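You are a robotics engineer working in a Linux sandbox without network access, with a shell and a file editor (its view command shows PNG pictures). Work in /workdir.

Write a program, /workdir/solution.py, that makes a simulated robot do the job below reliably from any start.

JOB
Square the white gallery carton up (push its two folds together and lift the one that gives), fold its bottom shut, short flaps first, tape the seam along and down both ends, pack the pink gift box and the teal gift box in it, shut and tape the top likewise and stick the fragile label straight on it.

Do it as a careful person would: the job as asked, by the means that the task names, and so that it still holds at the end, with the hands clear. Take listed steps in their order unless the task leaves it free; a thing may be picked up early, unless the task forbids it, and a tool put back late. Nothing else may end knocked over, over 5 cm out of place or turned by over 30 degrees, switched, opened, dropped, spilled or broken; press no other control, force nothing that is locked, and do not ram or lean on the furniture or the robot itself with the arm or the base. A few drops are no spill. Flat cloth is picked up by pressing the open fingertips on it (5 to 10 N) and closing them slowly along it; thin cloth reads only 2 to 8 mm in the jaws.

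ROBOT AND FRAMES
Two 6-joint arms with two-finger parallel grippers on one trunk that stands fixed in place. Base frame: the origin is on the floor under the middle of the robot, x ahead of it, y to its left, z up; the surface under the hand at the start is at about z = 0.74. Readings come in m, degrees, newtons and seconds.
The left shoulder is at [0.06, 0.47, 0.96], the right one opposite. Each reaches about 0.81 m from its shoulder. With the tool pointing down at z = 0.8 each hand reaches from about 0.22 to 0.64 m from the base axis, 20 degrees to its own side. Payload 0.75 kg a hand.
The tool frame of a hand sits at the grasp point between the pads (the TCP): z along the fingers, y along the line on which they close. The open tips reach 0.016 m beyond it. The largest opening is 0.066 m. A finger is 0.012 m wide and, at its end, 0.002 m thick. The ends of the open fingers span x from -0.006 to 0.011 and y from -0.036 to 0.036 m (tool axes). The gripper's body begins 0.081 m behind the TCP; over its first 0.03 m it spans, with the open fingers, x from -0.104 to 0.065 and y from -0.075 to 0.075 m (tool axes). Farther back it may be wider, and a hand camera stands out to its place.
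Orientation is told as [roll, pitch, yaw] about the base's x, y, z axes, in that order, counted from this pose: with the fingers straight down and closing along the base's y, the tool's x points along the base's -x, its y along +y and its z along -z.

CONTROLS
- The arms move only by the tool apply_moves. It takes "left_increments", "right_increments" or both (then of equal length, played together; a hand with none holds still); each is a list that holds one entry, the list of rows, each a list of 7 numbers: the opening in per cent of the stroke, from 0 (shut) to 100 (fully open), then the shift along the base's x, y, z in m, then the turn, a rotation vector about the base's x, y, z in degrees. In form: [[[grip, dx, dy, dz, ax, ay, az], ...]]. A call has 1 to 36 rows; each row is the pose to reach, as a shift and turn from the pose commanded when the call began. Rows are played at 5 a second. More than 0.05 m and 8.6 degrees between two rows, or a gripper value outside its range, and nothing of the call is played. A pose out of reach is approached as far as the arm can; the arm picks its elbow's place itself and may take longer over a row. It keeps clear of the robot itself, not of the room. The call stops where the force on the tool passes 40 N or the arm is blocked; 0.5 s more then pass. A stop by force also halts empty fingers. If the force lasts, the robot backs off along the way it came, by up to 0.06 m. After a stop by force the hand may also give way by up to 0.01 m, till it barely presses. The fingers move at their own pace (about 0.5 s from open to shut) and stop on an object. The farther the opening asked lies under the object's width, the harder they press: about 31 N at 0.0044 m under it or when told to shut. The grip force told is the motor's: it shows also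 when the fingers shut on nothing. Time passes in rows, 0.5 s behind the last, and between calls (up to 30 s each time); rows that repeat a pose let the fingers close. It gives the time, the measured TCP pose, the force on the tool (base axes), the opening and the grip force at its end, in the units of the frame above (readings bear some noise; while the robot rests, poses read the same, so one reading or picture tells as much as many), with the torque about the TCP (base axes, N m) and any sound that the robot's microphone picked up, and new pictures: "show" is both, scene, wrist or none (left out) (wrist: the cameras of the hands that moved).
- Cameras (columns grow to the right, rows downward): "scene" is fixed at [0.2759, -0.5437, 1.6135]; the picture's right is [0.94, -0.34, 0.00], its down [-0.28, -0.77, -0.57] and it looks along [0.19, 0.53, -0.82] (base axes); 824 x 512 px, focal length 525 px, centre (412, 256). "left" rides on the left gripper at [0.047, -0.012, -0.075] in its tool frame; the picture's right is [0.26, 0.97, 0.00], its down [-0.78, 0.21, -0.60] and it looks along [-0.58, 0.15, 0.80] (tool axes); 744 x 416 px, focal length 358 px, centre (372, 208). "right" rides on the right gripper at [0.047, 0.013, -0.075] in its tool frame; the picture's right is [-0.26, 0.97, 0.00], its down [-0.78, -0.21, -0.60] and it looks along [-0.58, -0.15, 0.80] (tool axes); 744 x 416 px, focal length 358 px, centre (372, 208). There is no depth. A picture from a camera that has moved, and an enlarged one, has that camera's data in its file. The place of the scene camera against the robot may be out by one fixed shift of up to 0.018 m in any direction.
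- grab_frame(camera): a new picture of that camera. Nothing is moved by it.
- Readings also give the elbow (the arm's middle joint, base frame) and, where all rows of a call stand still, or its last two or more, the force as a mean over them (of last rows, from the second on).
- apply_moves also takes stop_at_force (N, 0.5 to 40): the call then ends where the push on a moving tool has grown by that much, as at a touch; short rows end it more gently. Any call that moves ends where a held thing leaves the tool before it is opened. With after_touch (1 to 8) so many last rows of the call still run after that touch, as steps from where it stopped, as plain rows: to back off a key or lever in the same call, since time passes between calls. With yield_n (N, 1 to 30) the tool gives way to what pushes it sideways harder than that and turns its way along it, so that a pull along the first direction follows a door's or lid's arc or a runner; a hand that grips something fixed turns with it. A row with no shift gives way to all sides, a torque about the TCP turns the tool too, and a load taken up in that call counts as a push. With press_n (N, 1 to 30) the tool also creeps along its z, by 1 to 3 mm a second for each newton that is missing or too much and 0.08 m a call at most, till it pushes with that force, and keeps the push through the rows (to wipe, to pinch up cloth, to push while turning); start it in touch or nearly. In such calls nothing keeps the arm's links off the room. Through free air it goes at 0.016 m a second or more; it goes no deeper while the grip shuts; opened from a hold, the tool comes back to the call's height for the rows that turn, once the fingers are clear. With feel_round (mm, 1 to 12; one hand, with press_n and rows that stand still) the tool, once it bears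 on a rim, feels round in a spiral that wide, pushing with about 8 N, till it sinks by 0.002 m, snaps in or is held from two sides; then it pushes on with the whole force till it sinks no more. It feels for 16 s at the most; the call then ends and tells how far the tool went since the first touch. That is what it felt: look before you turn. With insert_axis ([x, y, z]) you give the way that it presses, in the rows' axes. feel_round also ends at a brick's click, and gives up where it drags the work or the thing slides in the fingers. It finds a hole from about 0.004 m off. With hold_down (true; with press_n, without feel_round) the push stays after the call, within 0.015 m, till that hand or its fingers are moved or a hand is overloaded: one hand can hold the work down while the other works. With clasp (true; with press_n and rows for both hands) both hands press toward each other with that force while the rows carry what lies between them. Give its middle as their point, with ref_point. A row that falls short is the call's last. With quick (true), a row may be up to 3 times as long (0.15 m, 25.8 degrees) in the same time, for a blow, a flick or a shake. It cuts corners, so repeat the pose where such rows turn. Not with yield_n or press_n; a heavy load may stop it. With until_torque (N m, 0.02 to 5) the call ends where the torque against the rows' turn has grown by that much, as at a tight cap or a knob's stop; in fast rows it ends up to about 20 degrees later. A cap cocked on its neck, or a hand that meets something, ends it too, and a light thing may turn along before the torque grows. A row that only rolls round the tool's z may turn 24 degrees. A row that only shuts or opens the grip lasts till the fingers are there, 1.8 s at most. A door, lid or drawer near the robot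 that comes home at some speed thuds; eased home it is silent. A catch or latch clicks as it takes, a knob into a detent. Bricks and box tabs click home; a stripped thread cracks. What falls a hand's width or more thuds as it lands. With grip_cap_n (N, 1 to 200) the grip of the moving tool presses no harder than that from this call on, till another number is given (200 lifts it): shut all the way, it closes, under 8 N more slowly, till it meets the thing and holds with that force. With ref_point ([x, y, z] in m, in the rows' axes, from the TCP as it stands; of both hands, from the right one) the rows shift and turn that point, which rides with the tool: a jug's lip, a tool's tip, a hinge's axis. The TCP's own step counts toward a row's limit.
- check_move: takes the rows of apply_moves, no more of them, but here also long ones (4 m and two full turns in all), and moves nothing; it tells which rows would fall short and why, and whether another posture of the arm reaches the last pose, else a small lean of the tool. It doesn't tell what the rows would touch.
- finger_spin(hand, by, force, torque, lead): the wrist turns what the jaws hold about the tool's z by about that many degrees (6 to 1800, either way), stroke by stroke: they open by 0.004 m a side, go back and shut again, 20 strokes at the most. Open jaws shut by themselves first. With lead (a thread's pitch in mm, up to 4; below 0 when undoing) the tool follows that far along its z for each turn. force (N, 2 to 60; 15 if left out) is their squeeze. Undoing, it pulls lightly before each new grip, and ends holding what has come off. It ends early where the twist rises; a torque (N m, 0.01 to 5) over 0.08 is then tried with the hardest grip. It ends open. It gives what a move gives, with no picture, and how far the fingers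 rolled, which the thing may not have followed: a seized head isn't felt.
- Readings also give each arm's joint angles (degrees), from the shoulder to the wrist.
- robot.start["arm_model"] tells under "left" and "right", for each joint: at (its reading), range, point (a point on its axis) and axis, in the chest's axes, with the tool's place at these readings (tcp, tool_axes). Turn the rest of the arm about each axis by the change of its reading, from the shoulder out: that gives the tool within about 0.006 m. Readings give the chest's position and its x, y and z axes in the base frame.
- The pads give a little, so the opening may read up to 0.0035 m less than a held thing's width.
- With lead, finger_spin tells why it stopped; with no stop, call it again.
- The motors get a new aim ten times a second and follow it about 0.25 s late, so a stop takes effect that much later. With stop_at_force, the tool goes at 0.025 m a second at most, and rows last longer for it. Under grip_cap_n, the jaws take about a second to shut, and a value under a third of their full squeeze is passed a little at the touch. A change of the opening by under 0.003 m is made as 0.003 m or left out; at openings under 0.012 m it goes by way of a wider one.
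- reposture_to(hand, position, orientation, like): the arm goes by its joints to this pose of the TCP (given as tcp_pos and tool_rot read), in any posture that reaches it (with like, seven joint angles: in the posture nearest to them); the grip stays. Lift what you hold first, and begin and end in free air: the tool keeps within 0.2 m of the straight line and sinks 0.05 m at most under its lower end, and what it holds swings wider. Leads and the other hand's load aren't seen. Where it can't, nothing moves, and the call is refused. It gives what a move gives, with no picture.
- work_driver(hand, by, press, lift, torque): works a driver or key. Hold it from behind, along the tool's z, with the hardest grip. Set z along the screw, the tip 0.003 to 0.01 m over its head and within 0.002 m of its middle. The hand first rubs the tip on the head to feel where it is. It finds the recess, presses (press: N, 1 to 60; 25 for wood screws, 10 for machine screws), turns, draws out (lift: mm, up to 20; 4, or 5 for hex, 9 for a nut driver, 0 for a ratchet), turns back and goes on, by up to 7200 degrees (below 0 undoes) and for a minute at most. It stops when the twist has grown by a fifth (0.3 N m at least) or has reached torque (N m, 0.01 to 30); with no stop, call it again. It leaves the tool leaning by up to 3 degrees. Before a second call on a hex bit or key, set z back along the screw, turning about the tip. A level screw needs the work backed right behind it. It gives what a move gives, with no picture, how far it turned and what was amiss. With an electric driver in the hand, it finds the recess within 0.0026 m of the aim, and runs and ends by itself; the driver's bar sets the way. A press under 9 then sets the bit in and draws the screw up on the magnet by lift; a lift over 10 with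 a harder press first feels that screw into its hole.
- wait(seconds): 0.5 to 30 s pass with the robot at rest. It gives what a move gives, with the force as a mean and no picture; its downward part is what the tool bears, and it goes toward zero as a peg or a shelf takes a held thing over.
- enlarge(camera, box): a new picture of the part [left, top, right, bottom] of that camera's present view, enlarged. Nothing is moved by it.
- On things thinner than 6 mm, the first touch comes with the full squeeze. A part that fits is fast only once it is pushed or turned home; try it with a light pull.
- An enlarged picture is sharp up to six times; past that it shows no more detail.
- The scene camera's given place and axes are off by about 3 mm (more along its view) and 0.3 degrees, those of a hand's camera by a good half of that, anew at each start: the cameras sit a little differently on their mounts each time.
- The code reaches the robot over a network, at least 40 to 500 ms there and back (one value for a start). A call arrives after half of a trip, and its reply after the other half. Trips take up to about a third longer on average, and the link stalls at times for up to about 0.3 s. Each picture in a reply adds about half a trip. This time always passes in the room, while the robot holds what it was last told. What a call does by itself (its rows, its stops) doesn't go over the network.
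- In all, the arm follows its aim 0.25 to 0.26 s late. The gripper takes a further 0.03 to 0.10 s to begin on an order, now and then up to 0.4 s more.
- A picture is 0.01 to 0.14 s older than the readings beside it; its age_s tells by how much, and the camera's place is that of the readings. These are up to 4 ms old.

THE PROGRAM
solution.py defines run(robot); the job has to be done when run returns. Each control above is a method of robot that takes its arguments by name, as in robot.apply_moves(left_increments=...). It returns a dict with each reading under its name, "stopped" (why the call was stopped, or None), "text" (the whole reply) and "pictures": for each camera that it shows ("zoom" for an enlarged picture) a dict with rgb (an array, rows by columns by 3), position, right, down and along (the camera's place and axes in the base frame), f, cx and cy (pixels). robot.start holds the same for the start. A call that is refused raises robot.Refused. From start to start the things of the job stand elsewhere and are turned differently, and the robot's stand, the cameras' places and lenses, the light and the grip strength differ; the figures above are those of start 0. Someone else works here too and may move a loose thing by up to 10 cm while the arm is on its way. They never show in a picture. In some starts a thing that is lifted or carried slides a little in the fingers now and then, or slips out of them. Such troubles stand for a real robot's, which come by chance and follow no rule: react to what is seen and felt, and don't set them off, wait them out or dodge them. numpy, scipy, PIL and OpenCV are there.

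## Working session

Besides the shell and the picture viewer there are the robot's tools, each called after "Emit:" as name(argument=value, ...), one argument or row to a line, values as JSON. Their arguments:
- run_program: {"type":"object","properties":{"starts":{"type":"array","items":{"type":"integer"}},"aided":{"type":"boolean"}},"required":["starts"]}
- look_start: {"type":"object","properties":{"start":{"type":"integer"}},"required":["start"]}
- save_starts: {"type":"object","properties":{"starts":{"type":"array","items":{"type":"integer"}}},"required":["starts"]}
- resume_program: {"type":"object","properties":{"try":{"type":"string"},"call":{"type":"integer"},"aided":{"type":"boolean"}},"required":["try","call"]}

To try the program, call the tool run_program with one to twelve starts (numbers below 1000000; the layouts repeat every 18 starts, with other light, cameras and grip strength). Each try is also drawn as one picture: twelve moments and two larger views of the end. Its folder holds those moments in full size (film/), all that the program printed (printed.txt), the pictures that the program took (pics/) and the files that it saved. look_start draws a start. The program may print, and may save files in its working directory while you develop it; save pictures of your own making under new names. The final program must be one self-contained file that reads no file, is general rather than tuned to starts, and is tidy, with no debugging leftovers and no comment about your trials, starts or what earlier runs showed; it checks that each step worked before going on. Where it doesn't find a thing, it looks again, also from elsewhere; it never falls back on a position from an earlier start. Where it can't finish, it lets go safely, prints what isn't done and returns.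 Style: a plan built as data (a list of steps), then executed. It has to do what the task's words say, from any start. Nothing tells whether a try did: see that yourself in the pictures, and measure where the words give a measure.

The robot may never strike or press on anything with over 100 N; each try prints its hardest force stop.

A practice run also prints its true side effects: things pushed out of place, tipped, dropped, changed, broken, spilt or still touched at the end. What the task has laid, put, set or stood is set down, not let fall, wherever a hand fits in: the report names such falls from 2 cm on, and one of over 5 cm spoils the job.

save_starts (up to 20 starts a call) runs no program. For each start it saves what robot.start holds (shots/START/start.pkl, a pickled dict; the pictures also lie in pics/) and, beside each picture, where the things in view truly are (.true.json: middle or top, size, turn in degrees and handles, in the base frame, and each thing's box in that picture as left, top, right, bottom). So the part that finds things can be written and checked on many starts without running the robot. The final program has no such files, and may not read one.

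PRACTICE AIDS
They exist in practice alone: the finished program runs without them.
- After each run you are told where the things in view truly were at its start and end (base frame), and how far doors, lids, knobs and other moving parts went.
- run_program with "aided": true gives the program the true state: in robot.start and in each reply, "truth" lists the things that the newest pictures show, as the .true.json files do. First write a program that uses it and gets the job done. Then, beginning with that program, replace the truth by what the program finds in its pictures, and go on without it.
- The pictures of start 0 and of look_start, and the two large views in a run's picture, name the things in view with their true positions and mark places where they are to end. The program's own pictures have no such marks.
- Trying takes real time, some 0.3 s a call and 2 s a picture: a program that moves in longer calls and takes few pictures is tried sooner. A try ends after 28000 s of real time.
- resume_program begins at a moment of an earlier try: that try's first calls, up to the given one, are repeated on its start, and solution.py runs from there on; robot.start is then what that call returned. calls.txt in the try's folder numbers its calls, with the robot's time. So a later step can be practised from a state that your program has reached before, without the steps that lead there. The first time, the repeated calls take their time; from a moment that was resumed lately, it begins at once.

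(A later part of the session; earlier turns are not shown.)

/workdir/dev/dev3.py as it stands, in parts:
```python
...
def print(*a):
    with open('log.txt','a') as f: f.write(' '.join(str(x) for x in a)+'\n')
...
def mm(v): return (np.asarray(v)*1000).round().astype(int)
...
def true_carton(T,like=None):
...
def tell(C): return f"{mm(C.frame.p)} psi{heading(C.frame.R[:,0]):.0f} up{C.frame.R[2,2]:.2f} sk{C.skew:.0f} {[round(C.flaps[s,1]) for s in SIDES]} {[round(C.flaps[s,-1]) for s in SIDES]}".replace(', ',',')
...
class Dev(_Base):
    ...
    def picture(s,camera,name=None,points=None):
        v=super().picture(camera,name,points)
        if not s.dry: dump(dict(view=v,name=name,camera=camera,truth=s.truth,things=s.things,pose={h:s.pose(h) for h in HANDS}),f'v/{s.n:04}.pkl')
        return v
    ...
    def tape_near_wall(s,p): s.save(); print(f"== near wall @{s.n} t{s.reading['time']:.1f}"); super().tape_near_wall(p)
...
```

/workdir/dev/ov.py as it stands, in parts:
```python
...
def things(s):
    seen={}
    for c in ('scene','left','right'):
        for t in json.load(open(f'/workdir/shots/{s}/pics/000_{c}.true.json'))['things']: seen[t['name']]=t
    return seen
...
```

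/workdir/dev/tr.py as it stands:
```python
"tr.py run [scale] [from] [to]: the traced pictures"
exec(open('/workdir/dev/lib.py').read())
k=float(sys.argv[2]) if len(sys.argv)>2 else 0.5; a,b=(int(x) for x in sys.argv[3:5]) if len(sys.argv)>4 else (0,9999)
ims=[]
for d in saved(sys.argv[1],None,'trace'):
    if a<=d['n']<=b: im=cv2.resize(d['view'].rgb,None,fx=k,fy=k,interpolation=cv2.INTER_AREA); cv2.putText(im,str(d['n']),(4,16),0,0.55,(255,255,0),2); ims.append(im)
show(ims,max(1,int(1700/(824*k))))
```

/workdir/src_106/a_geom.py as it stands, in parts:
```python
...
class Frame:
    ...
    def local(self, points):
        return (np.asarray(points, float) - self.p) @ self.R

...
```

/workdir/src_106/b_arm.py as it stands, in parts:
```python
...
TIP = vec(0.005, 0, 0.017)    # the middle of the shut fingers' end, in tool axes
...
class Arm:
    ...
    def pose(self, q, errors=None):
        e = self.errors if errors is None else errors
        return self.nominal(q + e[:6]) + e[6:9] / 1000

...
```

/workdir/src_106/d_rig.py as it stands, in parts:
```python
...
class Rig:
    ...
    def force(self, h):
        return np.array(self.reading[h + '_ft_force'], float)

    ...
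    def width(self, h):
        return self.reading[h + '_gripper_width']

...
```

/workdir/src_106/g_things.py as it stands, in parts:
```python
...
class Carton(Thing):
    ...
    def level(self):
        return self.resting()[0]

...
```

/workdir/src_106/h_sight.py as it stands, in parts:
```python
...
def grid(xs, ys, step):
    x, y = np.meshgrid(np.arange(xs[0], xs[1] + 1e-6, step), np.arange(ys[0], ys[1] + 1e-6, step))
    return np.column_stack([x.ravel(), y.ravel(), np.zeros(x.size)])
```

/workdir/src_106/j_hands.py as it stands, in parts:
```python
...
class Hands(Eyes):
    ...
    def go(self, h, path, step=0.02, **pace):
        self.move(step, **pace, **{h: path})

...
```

```bash
cd /workdir; cat src/i_eyes.py src/h_sight.py
```

```text
# ----------------------------------------------------------------- looking

RESTS = [vec(waist, lean, elbow, 0, 180 - lean - elbow, 0) for lean, elbow in ((-15, 125), (-25, 105))
         for waist in range(-50, 71, 20)]
ERROR_SPREAD = np.r_[[1, 1, 1, 3, 3, 4], [4] * 3, [2] * 3, [0.2] * 3]
SCENE_SPREAD = np.r_[[10] * 3, [0.4] * 3]
TABLE_GRID = grid((0.26, 0.72), (-0.74, 0.44), 0.008)
NEARBY = grid((-0.12, 0.12), (-0.12, 0.12), 0.008)


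def looking(h, point, yaw, pitch, roll, distance):
    """The tool frame from which the hand's camera sees the point clear of the fingers."""
    gaze = unit(vec(-0.66, 0.1 if h == 'left' else -0.1, 0.75))
    return placed(point, aimed(yaw, pitch, roll), CAMERA_PLACE[h] + distance * gaze)


class Eyes(Mover):
    """Takes pictures, and keeps the things' places and the robot's own errors up to date."""

    def __init__(self, robot):
        super().__init__(robot)
        self.held = {}     # hand: what it holds
        self.casts = {}    # each camera's colour cast
        self.overview = None    # a whole picture of the scene camera
        self.views = []         # those of the last glance

    def own_boxes(self, h, q=None):
        return arm_boxes(self.arms[h], self.q(h) if q is None else q, self.tool(h))

    def picture(self, camera, name=None, points=None):
        """A view for finding the named thing; the scene camera's is enlarged round the points."""
        picture = None
        if camera == 'scene' and points is not None:
            pixels, size = self.overview.project(points), np.array(self.overview.rgb.shape[1::-1])
            middle, half = (pixels.min(0) + pixels.max(0)) / 2, np.ptp(pixels, axis=0) / 2 + 0.05 * self.overview.f
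            half = np.minimum(max(half / size) * size, size / 2)
            middle = np.clip(middle, half, size - half)
            box = np.r_[middle - half, middle + half].astype(int).tolist()
            picture = self.call('enlarge', camera='scene', box=box)['pictures']['zoom']
        view = self.view(camera, picture)
        view.arms = Boxes.join([finger_boxes(self.width(h)).at(self.pose(h)) if h == camera else
                                arm_boxes(self.arms[h], self.q(h), hand_boxes(self.width(h))).grown(0.003)
                                for h in HANDS])
        view.blockers = Boxes.join([view.arms] + [thing.boxes() for other_name, thing in self.things.items()
                                                  if other_name not in (name, 'clutter')]
                                   + [load.at(self.pose(h)) for h, load in self.loads.items()
                                      if load is not None and self.held[h].name != name])
        view.cast = self.casts.get(camera, np.zeros(3))
        return view

    def clear_view(self, points, hands=HANDS):
        """Takes out of the scene camera's way whichever of these arms hides the points."""
        points = points[::max(1, len(points) // 150)]
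        for h in hands:
            def hidden(q):
                return self.own_boxes(h, q).grown(0.01).hide(self.overview.frame.p, points).mean()
            if hidden(self.goal[h]) > 0.06:
                self.rest(h, hidden)

    def rest(self, h, cost=lambda q: 0):
        rests = np.array(RESTS)
        free = rests[arm_boxes(self.arms[h], rests, self.tool(h)).gaps(self.surroundings(h), 0.04) > 0.03]
        if not len(free):
            raise Trouble(f'there is no place for the {h} arm to wait')
        self.travel(h, min(free, key=lambda q: cost(q) + abs(q[0] - min(self.goal[h][0], 10)) / 3000))

    def lookouts(self, h, point, distances, facing, within):
        """Joint angles from which the hand's camera sees the point from about this side, the handiest first."""
        def a_look(*option):
            return [looking(h, point, *option)]

        options = [(yaw, pitch, roll, distance) for distance in distances for roll in (0, 60, -60, 120, -120, 180)
                   for pitch in (0, -20, 25, 50) for yaw in range(-90, 91, 30)]
        options = [o for o in options if unit(a_look(*o)[0](CAMERA_PLACE[h]) - point) @ facing >= cosd(within)]
        ranking = self.choose(h, a_look, options, skip=0)
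        return [q[0] for score, _, q in ranking if score > 0.6 * ranking[0][0]]

    def point_camera(self, h, point, distance, facing=Z, within=45):
        self.travel(h, self.lookouts(h, point, [distance], facing, within)[0], STROKE if self.loads[h] is None else None)
        self.call('wait', seconds=0.5)

    def look(self, h, name, *where):
        self.point_camera(h, *where)
        return self.picture(h, name)

    def sight(self, view, carton, spread, reaches):
        """The outline of the flat carton in a view whose camera may be out by this much, or None."""
        middle = carton.frame.p + grid((-0.08, 0.08), (-0.12, 0.12), 0.01)
        middle = middle[view.shows(middle)]
        if len(middle) < 30:
            return None
        view.cast = view.cast + np.median(view.tint(view.project(middle)[None])[0], 0) * vec(0, 1, 1)
        fit = Fit(lambda p: carton.at(carton.frame.turned(spin(p[:3]), view.frame.p) + p[3:]),
                  np.repeat(spread, 3), [view], reaches)
        return fit.outlines[0] if fit.borne > SURE else None

    def adjust(self, carton, outlines):
        """Finds the errors of arms and cameras, and the carton's place, that explain its outlines."""
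        spread = np.r_[ERROR_SPREAD, ERROR_SPREAD, SCENE_SPREAD, 0.02, 0.02, 3]
        points = carton.frame.local(carton.edges()[0])

        def parts(x):
            x = x * spread
            return {'left': x[:15], 'right': x[15:30], None: x[30:36]}, carton.moved(*x[36:])

        def misses(x):
            errors, moved = parts(x)
            offsets = [o.offsets(moved.frame(points), o.view.camera(errors[o.view.arm and o.view.arm.name]))[o.sharp]
                       * np.sqrt(20 / o.sharp.sum()) / 0.0004 for o in outlines]
            return np.concatenate(offsets + [x])

        solution = least_squares(misses, np.zeros(len(spread)), loss='soft_l1', f_scale=3)
        errors, moved = parts(solution.x)
        for h in HANDS:
            self.arms[h].errors = errors[h]
        self.scene_errors = errors[None]
        self.overview.frame = self.overview.camera(self.scene_errors)
        return moved

    def calibrate(self):
        """Looks at the flat carton from all sides with all cameras. Tells whether it lay still meanwhile."""
        carton, outlines = self.things['carton'], []

        def from_above():
            self.clear_view(carton.edges()[0])
            return self.sight(self.picture('scene', 'carton', carton.edges()[0]), carton, (0.4, 0.012), (0.03, 0.012, 0.005))

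        first = from_above()
        for h in HANDS:
            postures = np.array(self.lookouts(h, carton.frame.p + Y * 0.05 * self.arms[h].side, (0.3, 0.23, 0.38), Z, 58))
            visited, good = [], []
            while len(good) < 6 and len(visited) < 12:
                apart = np.min([np.linalg.norm((postures - q) * vec(2, 1.5, 1.5, 1, 1.5, 0.8), axis=1)
                                for q in visited], axis=0) if visited else -np.arange(len(postures))
                visited.append(postures[np.argmax(apart)])
                self.travel(h, visited[-1], STROKE)
                self.call('wait', seconds=0.6)
                outline = self.sight(self.picture(h, 'carton'), carton, (4, 0.008), (0.07, 0.03, 0.012, 0.005, 0.003))
                if outline is not None:
                    good.append(outline)
            if len(good) < 5:
                return False
            self.casts[h] = np.median([o.view.cast for o in good], 0)
            outlines += good
            self.rest(h)
        last = from_above()
        if first is None or last is None:
            return False
        common, i, j = np.intersect1d(first.index, last.index, return_indices=True)
        if np.median(np.linalg.norm(first.points[i] - last.points[j], axis=1)) > 0.004:
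            return False
        self.casts['scene'] = last.view.cast
        self.things['carton'] = self.adjust(carton, outlines + [first, last])
        return True

    def find_flat_carton(self):
        table = grid((0.3, 0.7), (-0.45, 0.35), 0.02) + Z * TABLE_TOP
        self.clear_view(table)
        view = self.picture('scene', 'carton')
        table = table[view.shows(table)]
        wood = np.median(view.tint(view.project(table)[None])[0], 0)
        view.cast = self.casts['scene'] = view.cast + (wood - vec(0, 0.33, 0.04)) * vec(0, 1, 1)
        guesses = locate([flat_carton().moved(0, 0, turn) for turn in range(-30, 31, 6)], [view], TABLE_GRID, 2)
        fit = max((Fit(lambda p: guess.moved(*p), Thing.spread, [view]) for guess in guesses),
                  key=lambda fit: fit.merit, default=None)
        if fit is None or fit.borne < 0.5:
            raise Trouble('the flat carton was not found')
        self.things['carton'] = carton = fit.thing
        behind = np.arange(carton.frame.p[0] + 0.15, 0.95, 0.005)
        strips = np.stack(np.broadcast_arrays(behind[:, None], carton.frame.p[1] + np.linspace(-0.2, 0.2, 41), TABLE_TOP), -1)
        white = view.likeness('white', view.project(strips)).mean(1) > 0.25
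        self.things.setdefault('board', Thing(Frame(vec(behind[np.argmax(np.r_[white[:-1], True])], 0, TABLE_TOP)), BOARD_SHAPE))

    def match(self, thing, views):
        """The best fit of the thing at its known place or, failing that, anywhere near it."""
        fit = Fit(thing.varied, thing.spread, views)
        if fit.sure() and fit.borne > 0.88:
            return fit
        for form in thing.forms():
            guesses = locate([form.moved(0, 0, turn) for turn in range(-40, 41, 8)], views, NEARBY, 3)
            rival = best_fit(guesses, views)
            if rival and rival.merit > fit.merit + 0.05:
                fit = rival
            if fit.sure() and fit.borne > 0.85:
                break
        return fit

    def adopt(self, name, views):
        fit = self.match(self.things[name], views)
        if fit.sure():
            self.things[name] = fit.thing
        return fit.sure()

    def glance(self, name, *hands):
        """Tells whether the thing is found with the scene camera and those of these hands, which stay put."""
        points, cameras = self.things[name].edges()[0], hands
        if self.overview.within(self.overview.project(points)).mean() > 0.5:
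            self.clear_view(points, [h for h in HANDS if h not in hands])
            cameras = 'scene', *hands
        self.views = [self.picture(camera, name, points) for camera in cameras]
        return bool(cameras) and self.adopt(name, self.views)

    def see(self, name):
        """Finds a thing anew: with the arms out of the way, else from the nearer hand, else all over the table."""
        if not self.glance(name):
            middle = self.things[name].edges()[0].mean(0)
            h = HANDS[int(middle[1] < -0.1)]
            views = []
            if h not in self.held:
                with contextlib.suppress(NoPosture):
                    views.append(self.look(h, name, middle, 0.33))
                    self.rest(h)
            if not views or not self.adopt(name, views):
                self.search(name, self.things[name])
        return self.things[name]

    def search(self, name, thing):
        """Looks for a thing all over the table, with the scene camera and then with those of the hands."""
        table = TABLE_GRID + Z * TABLE_TOP
        guesses = [form.moved(0, 0, turn) for form in thing.forms() for turn in range(-thing.period // 2, thing.period // 2, 10)]
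        guesses = [guess.at(guess.frame - guess.frame.p * vec(1, 1, 0)) for guess in guesses]
        for camera, y in (('scene', 0), ('right', -0.5), ('left', 0.2), ('right', -0.2), ('left', 0)):
            if camera == 'scene':
                self.clear_view(table)
                view = self.picture('scene', name, table)
            else:
                view = self.look(camera, name, vec(0.47, y, TABLE_TOP), 0.36)
                self.rest(camera)
            fit = best_fit(locate(guesses, [view], TABLE_GRID), [view])
            if fit and fit.sure():
                self.things[name] = fit.thing
                return
        raise Trouble(f'the {name} was not found')
# ------------------------------------------------- fitting shapes to pictures

STEPS = 24    # samples on either side of an edge
SURE = 0.7    # the share of a thing's border that has to be borne out


class Outline:
    """The edges of a thing that one view shows: pixels, normals, and on which side the thing lies."""

    def __init__(self, view, thing):
        points, ways = thing.edges()
        body, eye = thing.body(), view.frame.p
        index = np.nonzero(view.shows(points))[0]
        index = index[~body.grown(-0.0003).hide(eye, points[index])]
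        along = view.project(points[index] + 0.001 * ways[index]) - view.project(points[index])
        scale = view.f / view.frame.local(points[index])[:, 2]
        clear = np.linalg.norm(along, axis=1) > 0.00025 * scale
        self.view, self.index, self.scale = view, index[clear], scale[clear]
        self.points, self.along = points[self.index], unit(along[clear])
        self.pixels, self.normals = view.project(self.points), self.along[:, ::-1] * vec(1, -1)
        beside = self.pixels + np.multiply.outer(vec(-0.002, -0.0005, 0.0005, 0.002), self.normals * self.scale[:, None])
        coloured = thing.coloured_toward(eye, eye + view.rays(beside.reshape(-1, 2))).reshape(4, -1)
        self.side = np.trunc(vec(1, 1, -1, -1) @ coloured / 2)

    def offsets(self, points, frame=None):
        """How far across its edge each point of another pose of the thing appears, in metres."""
        return ((self.view.project(points[self.index], frame) - self.pixels) * self.normals).sum(1) / self.scale

    def profiles(self, colour, reach):
        """Across each edge: how much the picture looks like an edge there, and like the thing's border."""
        across = np.linspace(-reach, reach, 2 * STEPS + 1) * self.scale[:, None]
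        lines = self.pixels[:, None] + across[..., None] * self.normals[:, None]
        gap = np.maximum(0.8, 1.5 * reach / STEPS * self.scale)[:, None, None] * self.normals[:, None]
        run = (0.0012 * self.scale)[:, None, None] * self.along[:, None]
        change = sum(self.view.tint(lines + gap + k * run) - self.view.tint(lines - gap + k * run) for k in (-1, 0, 1))
        strength = np.linalg.norm(change * vec(1, 1.5, 1.5), axis=-1) / 3
        like = sum(self.view.likeness(colour, lines - k * gap) - self.view.likeness(colour, lines + k * gap)
                   for k in (0.5, 1.5, 3)) / 3
        seen = self.view.within(lines)
        return seen * strength / (strength + 0.15), seen * like * self.side[:, None]

    def judge(self, colour):
        """Marks the points at which the picture has an edge, and those at which it has the thing's border.
        Gives the evidence for the outline as a whole."""
        edge, border = (profile[:, STEPS - 2:STEPS + 3].max(1) for profile in self.profiles(colour, 0.014))
        inner = self.pixels - self.normals * (self.side * np.maximum(2, 0.002 * self.scale))[:, None]
        self.sharp = edge > 0.4
        self.borne = (border > 0.25) | self.sharp & (self.side != 0) & (self.view.likeness(colour, inner[None])[0] > 0.2)
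        return (edge - 0.35).sum() + (border - 0.25 * np.abs(self.side)).sum()


def climb(profiles, slopes, start, reach):
    """The change of parameters, in spreads, that lays the edges best on their profiles."""
    random, n = np.random.default_rng(0), len(start)
    slopes = (slopes * STEPS / reach).astype(np.float32)
    rows = np.arange(len(profiles), dtype=np.float32)
    profiles = profiles.astype(np.float32)

    def score(changes):
        columns = STEPS + changes.astype(np.float32) @ slopes.T
        values = cv2.remap(profiles, columns, np.broadcast_to(rows, columns.shape).copy(), cv2.INTER_LINEAR,
                           borderValue=0.1)
        return values.sum(1) - ((start + changes) ** 2).sum(1)

    moving = np.maximum((np.abs(slopes) > 0.2 * np.abs(slopes).max(0)).mean(0), 0.02) ** -0.5
    metric = (slopes * moving).T @ (slopes * moving) / len(slopes) / (0.35 * STEPS) ** 2 + np.eye(n)
    spread = np.linalg.inv(metric)
    best, cover = np.zeros(n), spread
    for _ in range(12):
        changes = random.multivariate_normal(best, cover, 300)
        elite = changes[np.argsort(-score(changes))[:30]]
        cover = 0.3 * cover + 0.7 * (elite - best).T @ (elite - best) / len(elite) * 0.7
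        best = elite.mean(0)
    for size in (2.0, 0.3):
        for k in range(n):
            changes = best + np.outer(np.linspace(-size, size, 41), np.eye(n)[k]) / np.sqrt(metric[k, k])
            best = changes[np.argmax(score(changes))]
    return best


class Fit:
    """build(parameters), fitted to views. Borne is the share of the thing's border that the pictures
    bear out; slack is how loosely they fix each parameter, in spreads."""

    def __init__(self, build, spread, views, reaches=(0.024, 0.009, 0.004)):
        spread = np.asarray(spread, float)
        p, self.borne, self.merit, self.slack = np.zeros(len(spread)), 0.0, 0.0, np.ones(len(spread))
        for reach in reaches + (None,):
            self.thing = build(p * spread)
            self.outlines = [o for o in (Outline(view, self.thing) for view in views) if len(o.index)]
            border = sum(np.abs(o.side).sum() for o in self.outlines)
            if border < 8:
                return
            nudged = [build((p + 0.01 * e) * spread).edges()[0] for e in np.eye(len(p))]
            slopes = np.concatenate([np.column_stack([o.offsets(points) / 0.01 for points in nudged])
                                     for o in self.outlines])
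            if reach:
                profiles = np.concatenate([sum(o.profiles(self.thing.colour, reach)) for o in self.outlines])
                p = p + climb(profiles, slopes, p, reach)
        for o in self.outlines:
            o.judge(self.thing.colour)
        widest = max(self.outlines, key=lambda o: np.abs(o.side).sum())
        self.borne = max(sum(o.borne.sum() for o in self.outlines) / border,
                         widest.borne.sum() / (np.abs(widest.side).sum() + 5))
        firm = slopes[np.concatenate([o.sharp | o.borne for o in self.outlines])] / 0.004
        self.slack = np.sqrt(np.diag(np.linalg.inv(firm.T @ firm + np.eye(len(p)))))
        self.merit = self.sure() + self.borne + len(firm) / (len(slopes) + 20)

    def sure(self):
        return self.borne > SURE and self.slack[:3].max() < 0.4


def border_contrast(thing, views, shifts):
    """For each shift of the thing, how well its colour ends at its border, from -1 to 1."""
    score, count = np.zeros(len(shifts)), np.zeros(len(shifts))
    (points, ways), body = thing.edges(), thing.body()
    some = np.linspace(0, len(points) - 1, min(len(points), 240)).astype(int)
    points, ways = points[some], ways[some]
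    tiles = np.round(shifts / 0.12) @ vec(1, 100, 0)
    for view in views:
        for tile in np.unique(tiles):
            here = tiles == tile
            eye = view.frame.p - shifts[here].mean(0)
            aside = unit(np.cross(ways, points - eye))
            behind, ahead = (body.hide(eye, points + s * 0.0007 * aside, 9) for s in (-1, 1))
            border = behind != ahead
            if not border.any():
                continue
            outward = aside[border] * np.where(behind[border], 0.007, -0.007)[:, None]
            inner, outer = (view.project(points[border] + s * outward + shifts[here, None]) for s in (-1, 1))
            seen = view.open_at(inner) & view.open_at(outer)
            contrast = view.likeness(thing.colour, inner) - view.likeness(thing.colour, outer)
            score[here] += (seen * contrast).mean(1)
            count[here] += seen.mean(1)
    return score / (np.maximum(count, 0.6) + 0.2)


def locate(guesses, views, shifts, most=5):
    """The likeliest shifted guesses, no two of them alike."""
    found = []
    for thing in guesses:
        middles = thing.body().middle
        pixels = [view.project(middles[::len(middles) // 3 + 1] + shifts[:, None]) for view in views]
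        likely = shifts[np.max([view.open_at(p) * view.likeness(thing.colour, p)
                                for view, p in zip(views, pixels)], axis=(0, 2)) > 0.5]
        if len(likely):
            scores = border_contrast(thing, views, likely)
            found.append((scores.max(), thing.at(thing.frame + likely[np.argmax(scores)])))
    best = []
    for _, thing in sorted(found, key=lambda f: -f[0]):
        if not any(np.abs(thing.edges()[0] - better.edges()[0]).max() < 0.025 for better in best):
            best.append(thing)
        if len(best) == most:
            break
    return best


def evidence(thing, views):
    return sum(outline.judge(thing.colour) for outline in (Outline(view, thing) for view in views) if len(outline.index))


def best_fit(things, views):
    return max((Fit(thing.varied, thing.spread, views) for thing in things), key=lambda fit: fit.merit, default=None)


def grid(xs, ys, step):
    x, y = np.meshgrid(np.arange(xs[0], xs[1] + 1e-6, step), np.arange(ys[0], ys[1] + 1e-6, step))
    return np.column_stack([x.ravel(), y.ravel(), np.zeros(x.size)])
```

```bash
cd /workdir; ls runs | tail -20; dev/log 109 60 200; cat dev/x2.py; ls runs/109_start16 runs/109_start16/pics | head -30
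```

```text
102_start13
102_start2
102_start3
102_start4
103_start3
104_start4
105_start13
106_start10
106_start14
106_start16
106_start2
106_start4
106_start5
106_start6
106_start7
106_start8
106_start9
107_start4
108_start4
109_start16
#### 109_start16
[0.4428, -0.1014, 0.976] [0.2809, -0.0238, 1.1691] [-2.0, 1.3, -8.2]
def run(robot):
    for c in ('scene','left'):
        p=robot.grab_frame(camera=c)['pictures'][c]; cv2.imwrite(f'{c}.png',np.asarray(p['rgb'])[...,2::-1])
    print(robot.start['left_tcp_pos'],robot.start['right_tcp_pos'],robot.start['left_ft_force'])
runs/109_start16:
calls.txt
film
film.png
left.png
log.txt
pics
printed.txt
scene.png
solution.py

runs/109_start16/pics:
357_scene.json
357_scene.png
358_left.json
358_left.png
```

View /workdir/runs/109_start16/left.png

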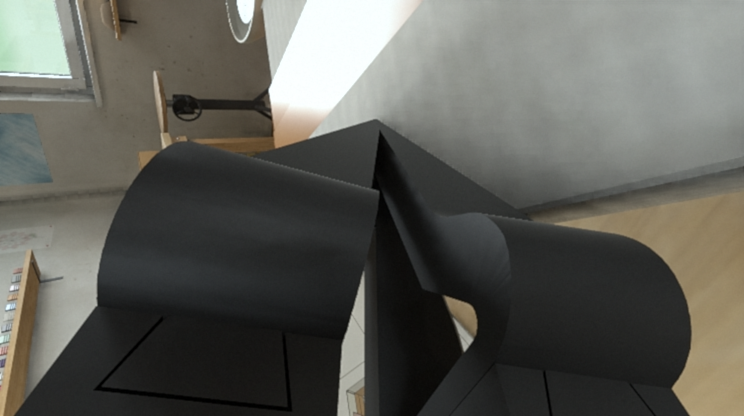

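```bash
cd /workdir; dev/log 108 120 200; dev/log 106_start16 200 170 | sed -n '/== 6/,$p' | head -60
```

```text
#### 108_start4
resumed (np.float64(0.001), -106, '/workdir/runs/106_start4/st/297.pkl')
== near wall @297 t602.5
 299 r carton [-1  0  0] roller [110   3  71] read [109   1  70] turn [ 0.  -0.1 -0.2] eff [-0.2 -1.6  2.1] w 0.0218
      [ 422 -146  861] psi135 up1.00 sk-2 [94, left tip [  1 -40  52] [ 0.4  1.1 23.5]
 301 r carton [-1  0  0] roller [129   4  62] read [127   0  61] turn [ 0.1 -0.6 -0.2] eff [ 0.1 -0.9  2.5] w 0.0218
      [ 422 -146  861] psi135 up1.00 sk-2 [94, left tip [  1 -40  52] [-0.3  0.8 19.2]
  gun 303 [-50  -6  -2] [-0.6  0.1  0.2] [ 0  6 -7] 
 305 r carton [-1  0  0] roller [119   8  49] read [125   1  40] turn [ 0.2 -1.1  1. ] eff [-0.3 -0.2  3. ] w 0.0218
      [ 422 -146  861] psi135 up1.00 sk-2 [94, left tip [  1 -40  52] [-1.   2.3 18.8]
 307 r carton [-1  0  0] roller [119   6  54] read [124   0  46] turn [ 0.1 -0.8  0.7] eff [-0.2 -0.4  1.4] w 0.0218
      [ 422 -146  861] psi135 up1.00 sk-2 [94, left tip [  1 -40  52] [-1.   3.5 24.1]
 309 r carton [-1  0  0] roller [113   7  43] read [118   1  35] turn [ 0.2 -0.9  0.5] eff [-1.6 -0.7  1.8] w 0.0218
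      [ 422 -146  861] psi135 up1.00 sk-2 [94, left tip [  1 -40  52] [-1.1  2.  18.4]
  TEXT 310 ['heard: rip']
 311 r carton [-1  0  0] roller [93  7 63] read [97  1 58] turn [ 0.2 -1.1 -0.5] eff [-0.9 -0.5 -1.8] w 0.0218
      [ 422 -146  861] psi135 up1.00 sk-2 [94, left tip [  1 -40  52] [ 0.5 -0.2 20.7]
 313 r carton [-1  0  0] roller [90  8 63] read [95  2 51] turn [ 0.2 -0.9  1.9] eff [-0.  -2.8 -4. ] w 0.0218
      [ 422 -146  861] psi136 up1.00 sk-2 [94, left tip [  1 -40  52] [ 3.7 -3.7 18.3]
 315 r carton [-1  0  0] roller [89  9 63] read [95  3 47] turn [ 0.2 -1.   3. ] eff [-0.  -2.8 -4.2] w 0.0218
      [ 422 -146  861] psi135 up1.00 sk-2 [94, left tip [  1 -41  52] [ 4.2 -3.  19.4]
 317 r carton [-1  0  0] roller [87  7 65] read [94  2 47] turn [ 0.2 -1.   3.5] eff [-0.  -1.6 -4.1] w 0.0218
      [ 422 -146  861] psi135 up1.00 sk-2 [94, left tip [  1 -41  52] [ 2.3 -1.1 22.2]
 319 r carton [-1  0  0] roller [84  8 63] read [93  1 40] turn [ 0.3 -1.4  5.4] eff [ 0.2 -2.1 -5.4] w 0.0224
      [ 422 -145  861] psi135 up1.00 sk-2 [94, left tip [  1 -41  52] [ 3.  -0.5 23.2]
 321 r carton [-2  0  0] roller [82  7 64] read [93  1 35] turn [ 0.2 -1.1  6.9] eff [ 0.1 -2.4 -6.6] w 0.0228
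      [ 422 -145  861] psi135 up1.00 sk-2 [94, left tip [  1 -41  52] [ 1.9 -1.2 17.8]
 323 r carton [-2  0  0] roller [83  6 62] read [92  1 35] turn [ 0.1 -0.7  6.3] eff [ 0.1 -2.  -6.8] w 0.0228
      [ 422 -145  861] psi135 up1.00 sk-2 [94, left tip [  1 -41  52] [ 1.1  2.4 21.9]
 325 r carton [-1  0  0] roller [81  4 63] read [91 -1 33] turn [ 0.1 -0.7  7.1] eff [ 0.2 -1.9 -9.7] w 0.0231
      [ 422 -146  861] psi135 up1.00 sk-2 [94, left tip [  1 -41  52] [ 1.2 -0.4 19. ]
 327 r carton [-2  1  0] roller [80  3 65] read [91 -3 27] turn [ 0.3 -1.4  9.5] eff [  0.1  -1.4 -11.4] w 0.0245
      [ 421 -146  861] psi135 up1.00 sk-2 [94, left tip [  1 -40  52] [ 0.6 -0.6 21.3]
TROUBLE Trouble('the gun has caught on the carton') ['experiment:2598', 'tape_near_wall:2533', 'tape_near_wall:2168', 'roll_to:2079', 'roll:2531', 'roll:2073']
end call 327 real 56 cpu 1
== 6 tape the bottom @232 t460.5
   234 r taking_the_gun [7, 19]
  see 236 gun 2v b0.74 s0.05 T[ 456 -443  769] yaw5.0 tilt0 d[ 4 -4  0] dyaw-0.1
   246 l holding_the_flaps [0, 45]
  see 249 carton 2v b0.95 s0.09 T[ 407 -147  861] psi135 up1.00 sk-2 [95,48,93,43] [0,2,0,0] | d[ 4 -3  1] r[0 0 0] sk1 [-2,2,-1,0] [1,-2,0,1]
  see 255 carton 2v b0.92 s0.08 T[ 408 -147  861] psi135 up1.00 sk-2 [95,91,93,90] [0,2,0,0] | d[ 4 -3  1] r[0 1 0] sk0 [-2,-1,-1,-1] [1,-2,0,1]
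   256 r starting_the_strip [-52]
  gun 258 [-50 -16  -1] [0.9 0.3 0.2] [ 4 -4 -1] 
  gun 260 [-50 -16   0] [ 0.4 -0.1  0.6] [ 4 -4 -1] 
  TEXT 265 ['heard: rip']
  TEXT 266 ['heard: rip']
  gun 273 [-50 -16   1] [-0.1 -0.8 -1.1] [ 5 -4  0] 
  TEXT 279 ['heard: rip']
  TEXT 282 ['heard: rip']
  TEXT 283 ['heard: rip']
  TEXT 284 ['heard: rip']
   287 l waiting [0.04, 0.03]
  TEXT 288 ['heard: rip']
  TEXT 289 ['heard: rip, rip']
  TEXT 290 ['heard: rip']
  TEXT 291 ['heard: rip']
== near wall @294 t575.5
  gun 298 [-55 -15  -3] [ 0.3 -1.4 -0.3] [ 6 -7 -4] 
  TEXT 302 ['heard: rip']
  TEXT 303 ['heard: rip']
  TEXT 304 ['heard: rip']
  TEXT 307 ['heard: snap']
  TEXT 310 ['heard: thud']
   311 r laying_the_gun [0, 19]
== 6 tape the bottom @315 t636.5
   unsure 316 1v b0.37 s0.15
  see 316 carton 1v b0.37 s0.15 T[310   5 792] psi133 up1.00 sk2 [0,1,-1,1] [93,90,94,90] | d[ 102 -154   70] r[0 1 2] sk-3 [93,89,93,89] [-92,-90,-94,-90]
   unsure 320 1v b0.37 s0.40
  see 320 carton 1v b0.37 s0.40 T[310   5 792] psi133 up1.00 sk2 [0,1,-1,1] [93,90,92,90] | d[ 102 -154   70] r[0 1 2] sk-3 [93,89,93,89] [-92,-90,-92,-90]
  search 322 carton T[310   5 792] psi133 up1.00 sk2 [0,1,-1,1] [93,90,92,90] | d[ 6 -3 70] r[ 0  0 -1] sk1 [93,89,93,89] [-92,-90,-92,-90]
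tape scene ..................
  see 324 carton 1v b0.86 s0.07 T[310   5 792] psi133 up1.00 sk2 [0,1,-1,1] [93,90,92,90] | d[ 7 -2 71] r[0 1 0] sk-1 [93,89,93,89] [-92,-90,-92,-89]
  fold 324 T[310   5 792] psi133 up1.00 sk2 [0,1,-1,1] [93,90,92,90] | d[ 5 -5 71] r[ 1  0 -1] sk1 [95,19,88,-9] [-92,-90,-92,-89]
   325 r taking_the_gun [0, 44]
  see 328 gun 2v b0.73 s0.05 T[ 455 -536  769] yaw6.0 tilt0 d[ 3 -4  0] dyaw0.6
   339 l holding_the_flaps [0, 45]
  see 342 carton 2v b0.83 s0.08 T[310   5 792] psi133 up1.00 sk2 [0,1,-1,1] [93,90,92,90] | d[ 4 -4 70] r[1 0 0] sk-1 [103,20,104,-8] [-92,-90,-92,-89]
tape the bottom: the long flaps are not held down
   at 348 []
   351 r laying_the_gun [0, 44]
== 6 tape the bottom @355 t730.0
  see 356 carton 1v b0.76 s0.07 T[310   5 792] psi133 up1.00 sk2 [0,1,-1,1] [93,90,92,90] | d[ 6 -4 69] r[0 0 0] sk1 [92,18,120,-7] [-92,-90,-92,-89]
tape scene ..................
  see 358 carton 1v b0.76 s0.07 T[310   5 792] psi133 up1.00 sk2 [0,1,-1,1] [93,90,92,90] | d[ 5 -4 69] r[0 0 0] sk1 [75,18,127,-7] [-91,-90,-92,-89]
  fold 358 T[310   5 792] psi133 up1.00 sk2 [0,1,-1,1] [93,90,92,90] | d[ 5 -4 69] r[0 0 0] sk1 [72,18,129,-7] [-91,-90,-92,-89]
   359 r taking_the_gun [0, 44]
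  see 361 gun 2v b0.73 s0.05 T[ 454 -534  769] yaw7.0 tilt0 d[ 3 -5  0] dyaw0.7
   372 l holding_the_flaps [180, 55]
  see 375 carton 2v b0.73 s0.05 T[310   5 792] psi133 up1.00 sk2 [0,1,-1,1] [93,90,92,90] | d[ 4 -4 69] r[0 0 0] sk1 [85,27,133,-9] [-91,-90,-92,-89]
  see 381 carton 2v b0.83 s0.06 T[309   5 794] psi133 up1.00 sk2 [3,1,-1,1] [93,90,92,90] | d[ 4 -4 69] r[1 0 0] sk1 [82,89,133,89] [-91,-90,-92,-89]
   382 r starting_the_strip [-58]
  gun 384 [-43 -21   1] [ 0.6 -2.  -0.4] [ 5 -7 -3] 
  gun 386 [-42 -23   1] [ 0.8 -2.1 -0.7] [ 7 -9 -5] 
  gun 399 [-43 -24   0] [-0.4 -2.8  0.3] [  8 -11   1] 
tape the bottom: the gun has run off the carton
```

```bash
cd /workdir; cat > dev/x1.py <<'E'
def experiment(g):
    F=g.things['carton'].level()
    def tellit(tag):
        g.picture('scene','trace',g.pose('left')(TIP)+grid((-0.02,0.02),(-0.02,0.02),0.02))
        g.picture('scene','carton',F.p+grid((-0.2,0.2),(-0.2,0.2),0.2)+Z*0.03)
        C=true_carton(g.truth,g.things.get('carton'))
        print(g.n,tag,tell(C)[:60],'left tip',mm(C.frame.local(g.pose('left')(TIP))),g.force('left'),g.width('left'),g.reading['left_gripper_force'])
    tellit('start'); print((F.R.T@g.pose('left').R).round(2))
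    g.tape_near_wall(1.0); tellit('taped')
    p=g.pose('left')
    for z in (0.002,0.006,0.012,0.02):
        g.go('left',p+Z*z,0.005); tellit(f'up {z}')
    g.go('left',0.01,hold=2); tellit('opened')
    g.go('left',p+Z*0.04,0.005); tellit('up')
E
dev/mk dev/x1.py
```

```text
built
```

Emit:
resume_program(
  try="106_start16",
  call=294,
  aided=true,
)

```text
start 16: the program ran to its end; ended at 616 s after 35 calls; force stops 0; side effects: pk carton front bottom is still touched; pk gun is still touched; picture: runs/110_start16/film.png
truly, at the start (base frame, m): white gallery carton middle [0.42, -0.02, 0.742], turned -90.0 degrees; pink gift box middle [0.306, 0.225, 0.757], turned -108.0 degrees; white gallery carton inside top [0.375, -0.02, 0.813], turned -90.0 degrees; teal gift box middle [0.43, 0.257, 0.757], turned -107.0 degrees; fragile label middle [0.55, 0.254, 0.815], turned -86.0 degrees; white gallery carton left bottom flap middle [0.338, 0.01, 0.748], turned to 0.0 degrees (shut 90.0, open 0.0); white gallery carton front bottom flap middle [0.334, -0.02, 0.742], turned to 0.0 degrees (shut 90.0, open 0.0); white gallery carton left wall middle [0.42, 0.01, 0.748], turned to 2.0 degrees (shut 90.0, open 0.0); white gallery carton back bottom flap middle [0.334, -0.16, 0.751], turned to 0.0 degrees (shut 90.0, open 0.0); label feeder middle [0.575, 0.256, 0.777], turned -86.0 degrees; white gallery carton back wall middle [0.42, -0.16, 0.751], turned to 178.0 degrees (shut 90.0, open 0.0); white gallery carton left top flap middle [0.502, 0.01, 0.748], turned to 0.0 degrees (shut 90.0, open 0.0); white gallery carton front top flap middle [0.506, -0.02, 0.742], turned to 0.0 degrees (shut 90.0, open 0.0); white gallery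 carton back top flap middle [0.506, -0.16, 0.751], turned to 0.0 degrees (shut 90.0, open 0.0)
truly, at the end (base frame, m): white gallery carton middle [0.46, -0.088, 0.895], turned 136.0 degrees; pink gift box middle [0.306, 0.225, 0.757], turned -108.0 degrees; white gallery carton inside top [0.41, -0.144, 0.934], turned 136.0 degrees; teal gift box middle [0.43, 0.257, 0.757], turned -107.0 degrees; fragile label middle [0.55, 0.254, 0.815], turned -86.0 degrees; white gallery carton front bottom flap middle [0.435, -0.118, 0.943], turned to 90.5 degrees (shut 90.0, open 0.0); red tape gun middle [0.304, -0.039, 1.135], turned -49.0 degrees; white gallery carton right bottom flap middle [0.36, -0.097, 0.938], turned to 94.7 degrees (shut 90.0, open 0.0); white gallery carton back bottom flap middle [0.382, -0.167, 0.938], turned to 90.5 degrees (shut 90.0, open 0.0); white gallery carton right wall middle [0.336, -0.067, 0.897], turned to 88.4 degrees (shut 90.0, open 0.0); white gallery carton left wall middle [0.481, -0.209, 0.883], turned to 88.4 degrees (shut 90.0, open 0.0); white gallery carton back wall middle [0.357, -0.188, 0.885], turned to 91.6 degrees (shut 90.0, open 0.0); white gallery carton front top flap middle [0.46, -0.08, 0.809], turned to 0.8 degrees (shut 90.0, open 0.0); white gallery carton right top flap middle [0.336, -0.059, 0.815], turned to -0.0 degrees (shut 90.0, open 0.0); white gallery carton back top flap middle [0.358, -0.179, 0.799], turned to 1.1 degrees (shut 90.0, open 0.0); carton leaflet middle [0.796, -0.111, 0.873], turned -91.0 degrees
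truly, parts that move: white gallery carton left bottom flap turns from 90 (shut) to 0 (open) degrees: 0 at the start, -0.1 to 154.7 on the way, 94.2 at the end; white gallery carton front bottom flap turns from 90 (shut) to 0 (open) degrees: 0 at the start, -0.1 to 90.6 on the way, 90.5 at the end; white gallery carton left wall turns from 90 (shut) to 0 (open) degrees: 2 at the start, 2 to 135 on the way, 88.4 at the end; white gallery carton back bottom flap turns from 90 (shut) to 0 (open) degrees: 0 at the start, -0.5 to 90.6 on the way, 90.5 at the end; white gallery carton back wall turns from 90 (shut) to 0 (open) degrees: 178 at the start, 45 to 178 on the way, 91.6 at the end; white gallery carton left top flap turns from 90 (shut) to 0 (open) degrees: 0 at the start, 0 to 0 on the way, 0 at the end; white gallery carton front top flap turns from 90 (shut) to 0 (open) degrees: 0 at the start, -0.2 to 1.6 on the way, 0.8 at the end; white gallery carton back top flap turns from 90 (shut) to 0 (open) degrees: 0 at the start, -0.1 to 4 on the way, 1.1 at the end
```

```bash
cd /workdir; dev/log 110 60 200; python3 dev/tr.py 110 0.5
```

```text
#### 110_start16
resumed (np.float64(0.0007), -106, '/workdir/runs/106_start16/st/294.pkl')
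296 start [ 408 -147  861] psi135 up1.00 sk-2 [95,91,94,91] [0,2,0,0] left tip [ -5 -42  53] [-6.2  3.9 15.9] 0.0 21.0
[[ 0.76  0.32 -0.56]
 [ 0.65 -0.38  0.66]
 [-0.   -0.87 -0.5 ]]
== near wall @294 t575.5
  gun 300 [-56 -15  -3] [ 0.3 -1.4 -0.5] [ 6 -7 -5] 
  TEXT 304 ['heard: rip']
  TEXT 305 ['heard: rip']
  TEXT 306 ['heard: rip']
  TEXT 309 ['heard: snap']
311 taped [ 408 -147  861] psi135 up1.00 sk-2 [95,90,94,90] [0,2,0,0] left tip [ -5 -42  53] [-0.8 -0.5 16.9] 0.0 21.2
314 up 0.002 [ 409 -146  864] psi136 up1.00 sk-2 [95,90,94,90] [0,1,0,1] left tip [ -5 -42  52] [-2.4  2.1 -6.8] 0.0 21.3
317 up 0.006 [ 410 -145  867] psi136 up1.00 sk-2 [95,90,94,90] [0,1,0,1] left tip [ -5 -42  53] [ 10.7 -10.7  -5.2] 0.0 21.6
320 up 0.012 [ 409 -143  869] psi136 up1.00 sk-2 [95,90,94,90] [0,1,0,1] left tip [ -5 -41  53] [-3.1  1.8 -8. ] 0.0 21.6
323 up 0.02 [ 408 -142  875] psi136 up1.00 sk-2 [95,90,94,90] [0,1,0,1] left tip [ -5 -42  53] [-2.1  1.2 -7.4] 0.0 21.1
326 opened [ 409 -139  872] psi136 up1.00 sk-2 [95,90,94,90] [0,1,0,1] left tip [ -6 -40  59] [ 2.6 -3.4 -7.4] 0.0102 0.6
329 up [ 408 -138  890] psi136 up1.00 sk-2 [95,90,94,90] [0,1,0,1] left tip [ -6 -40  59] [-1.2  1.4 -7.7] 0.0102 0.2
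end call 329 real 84 cpu 2
```

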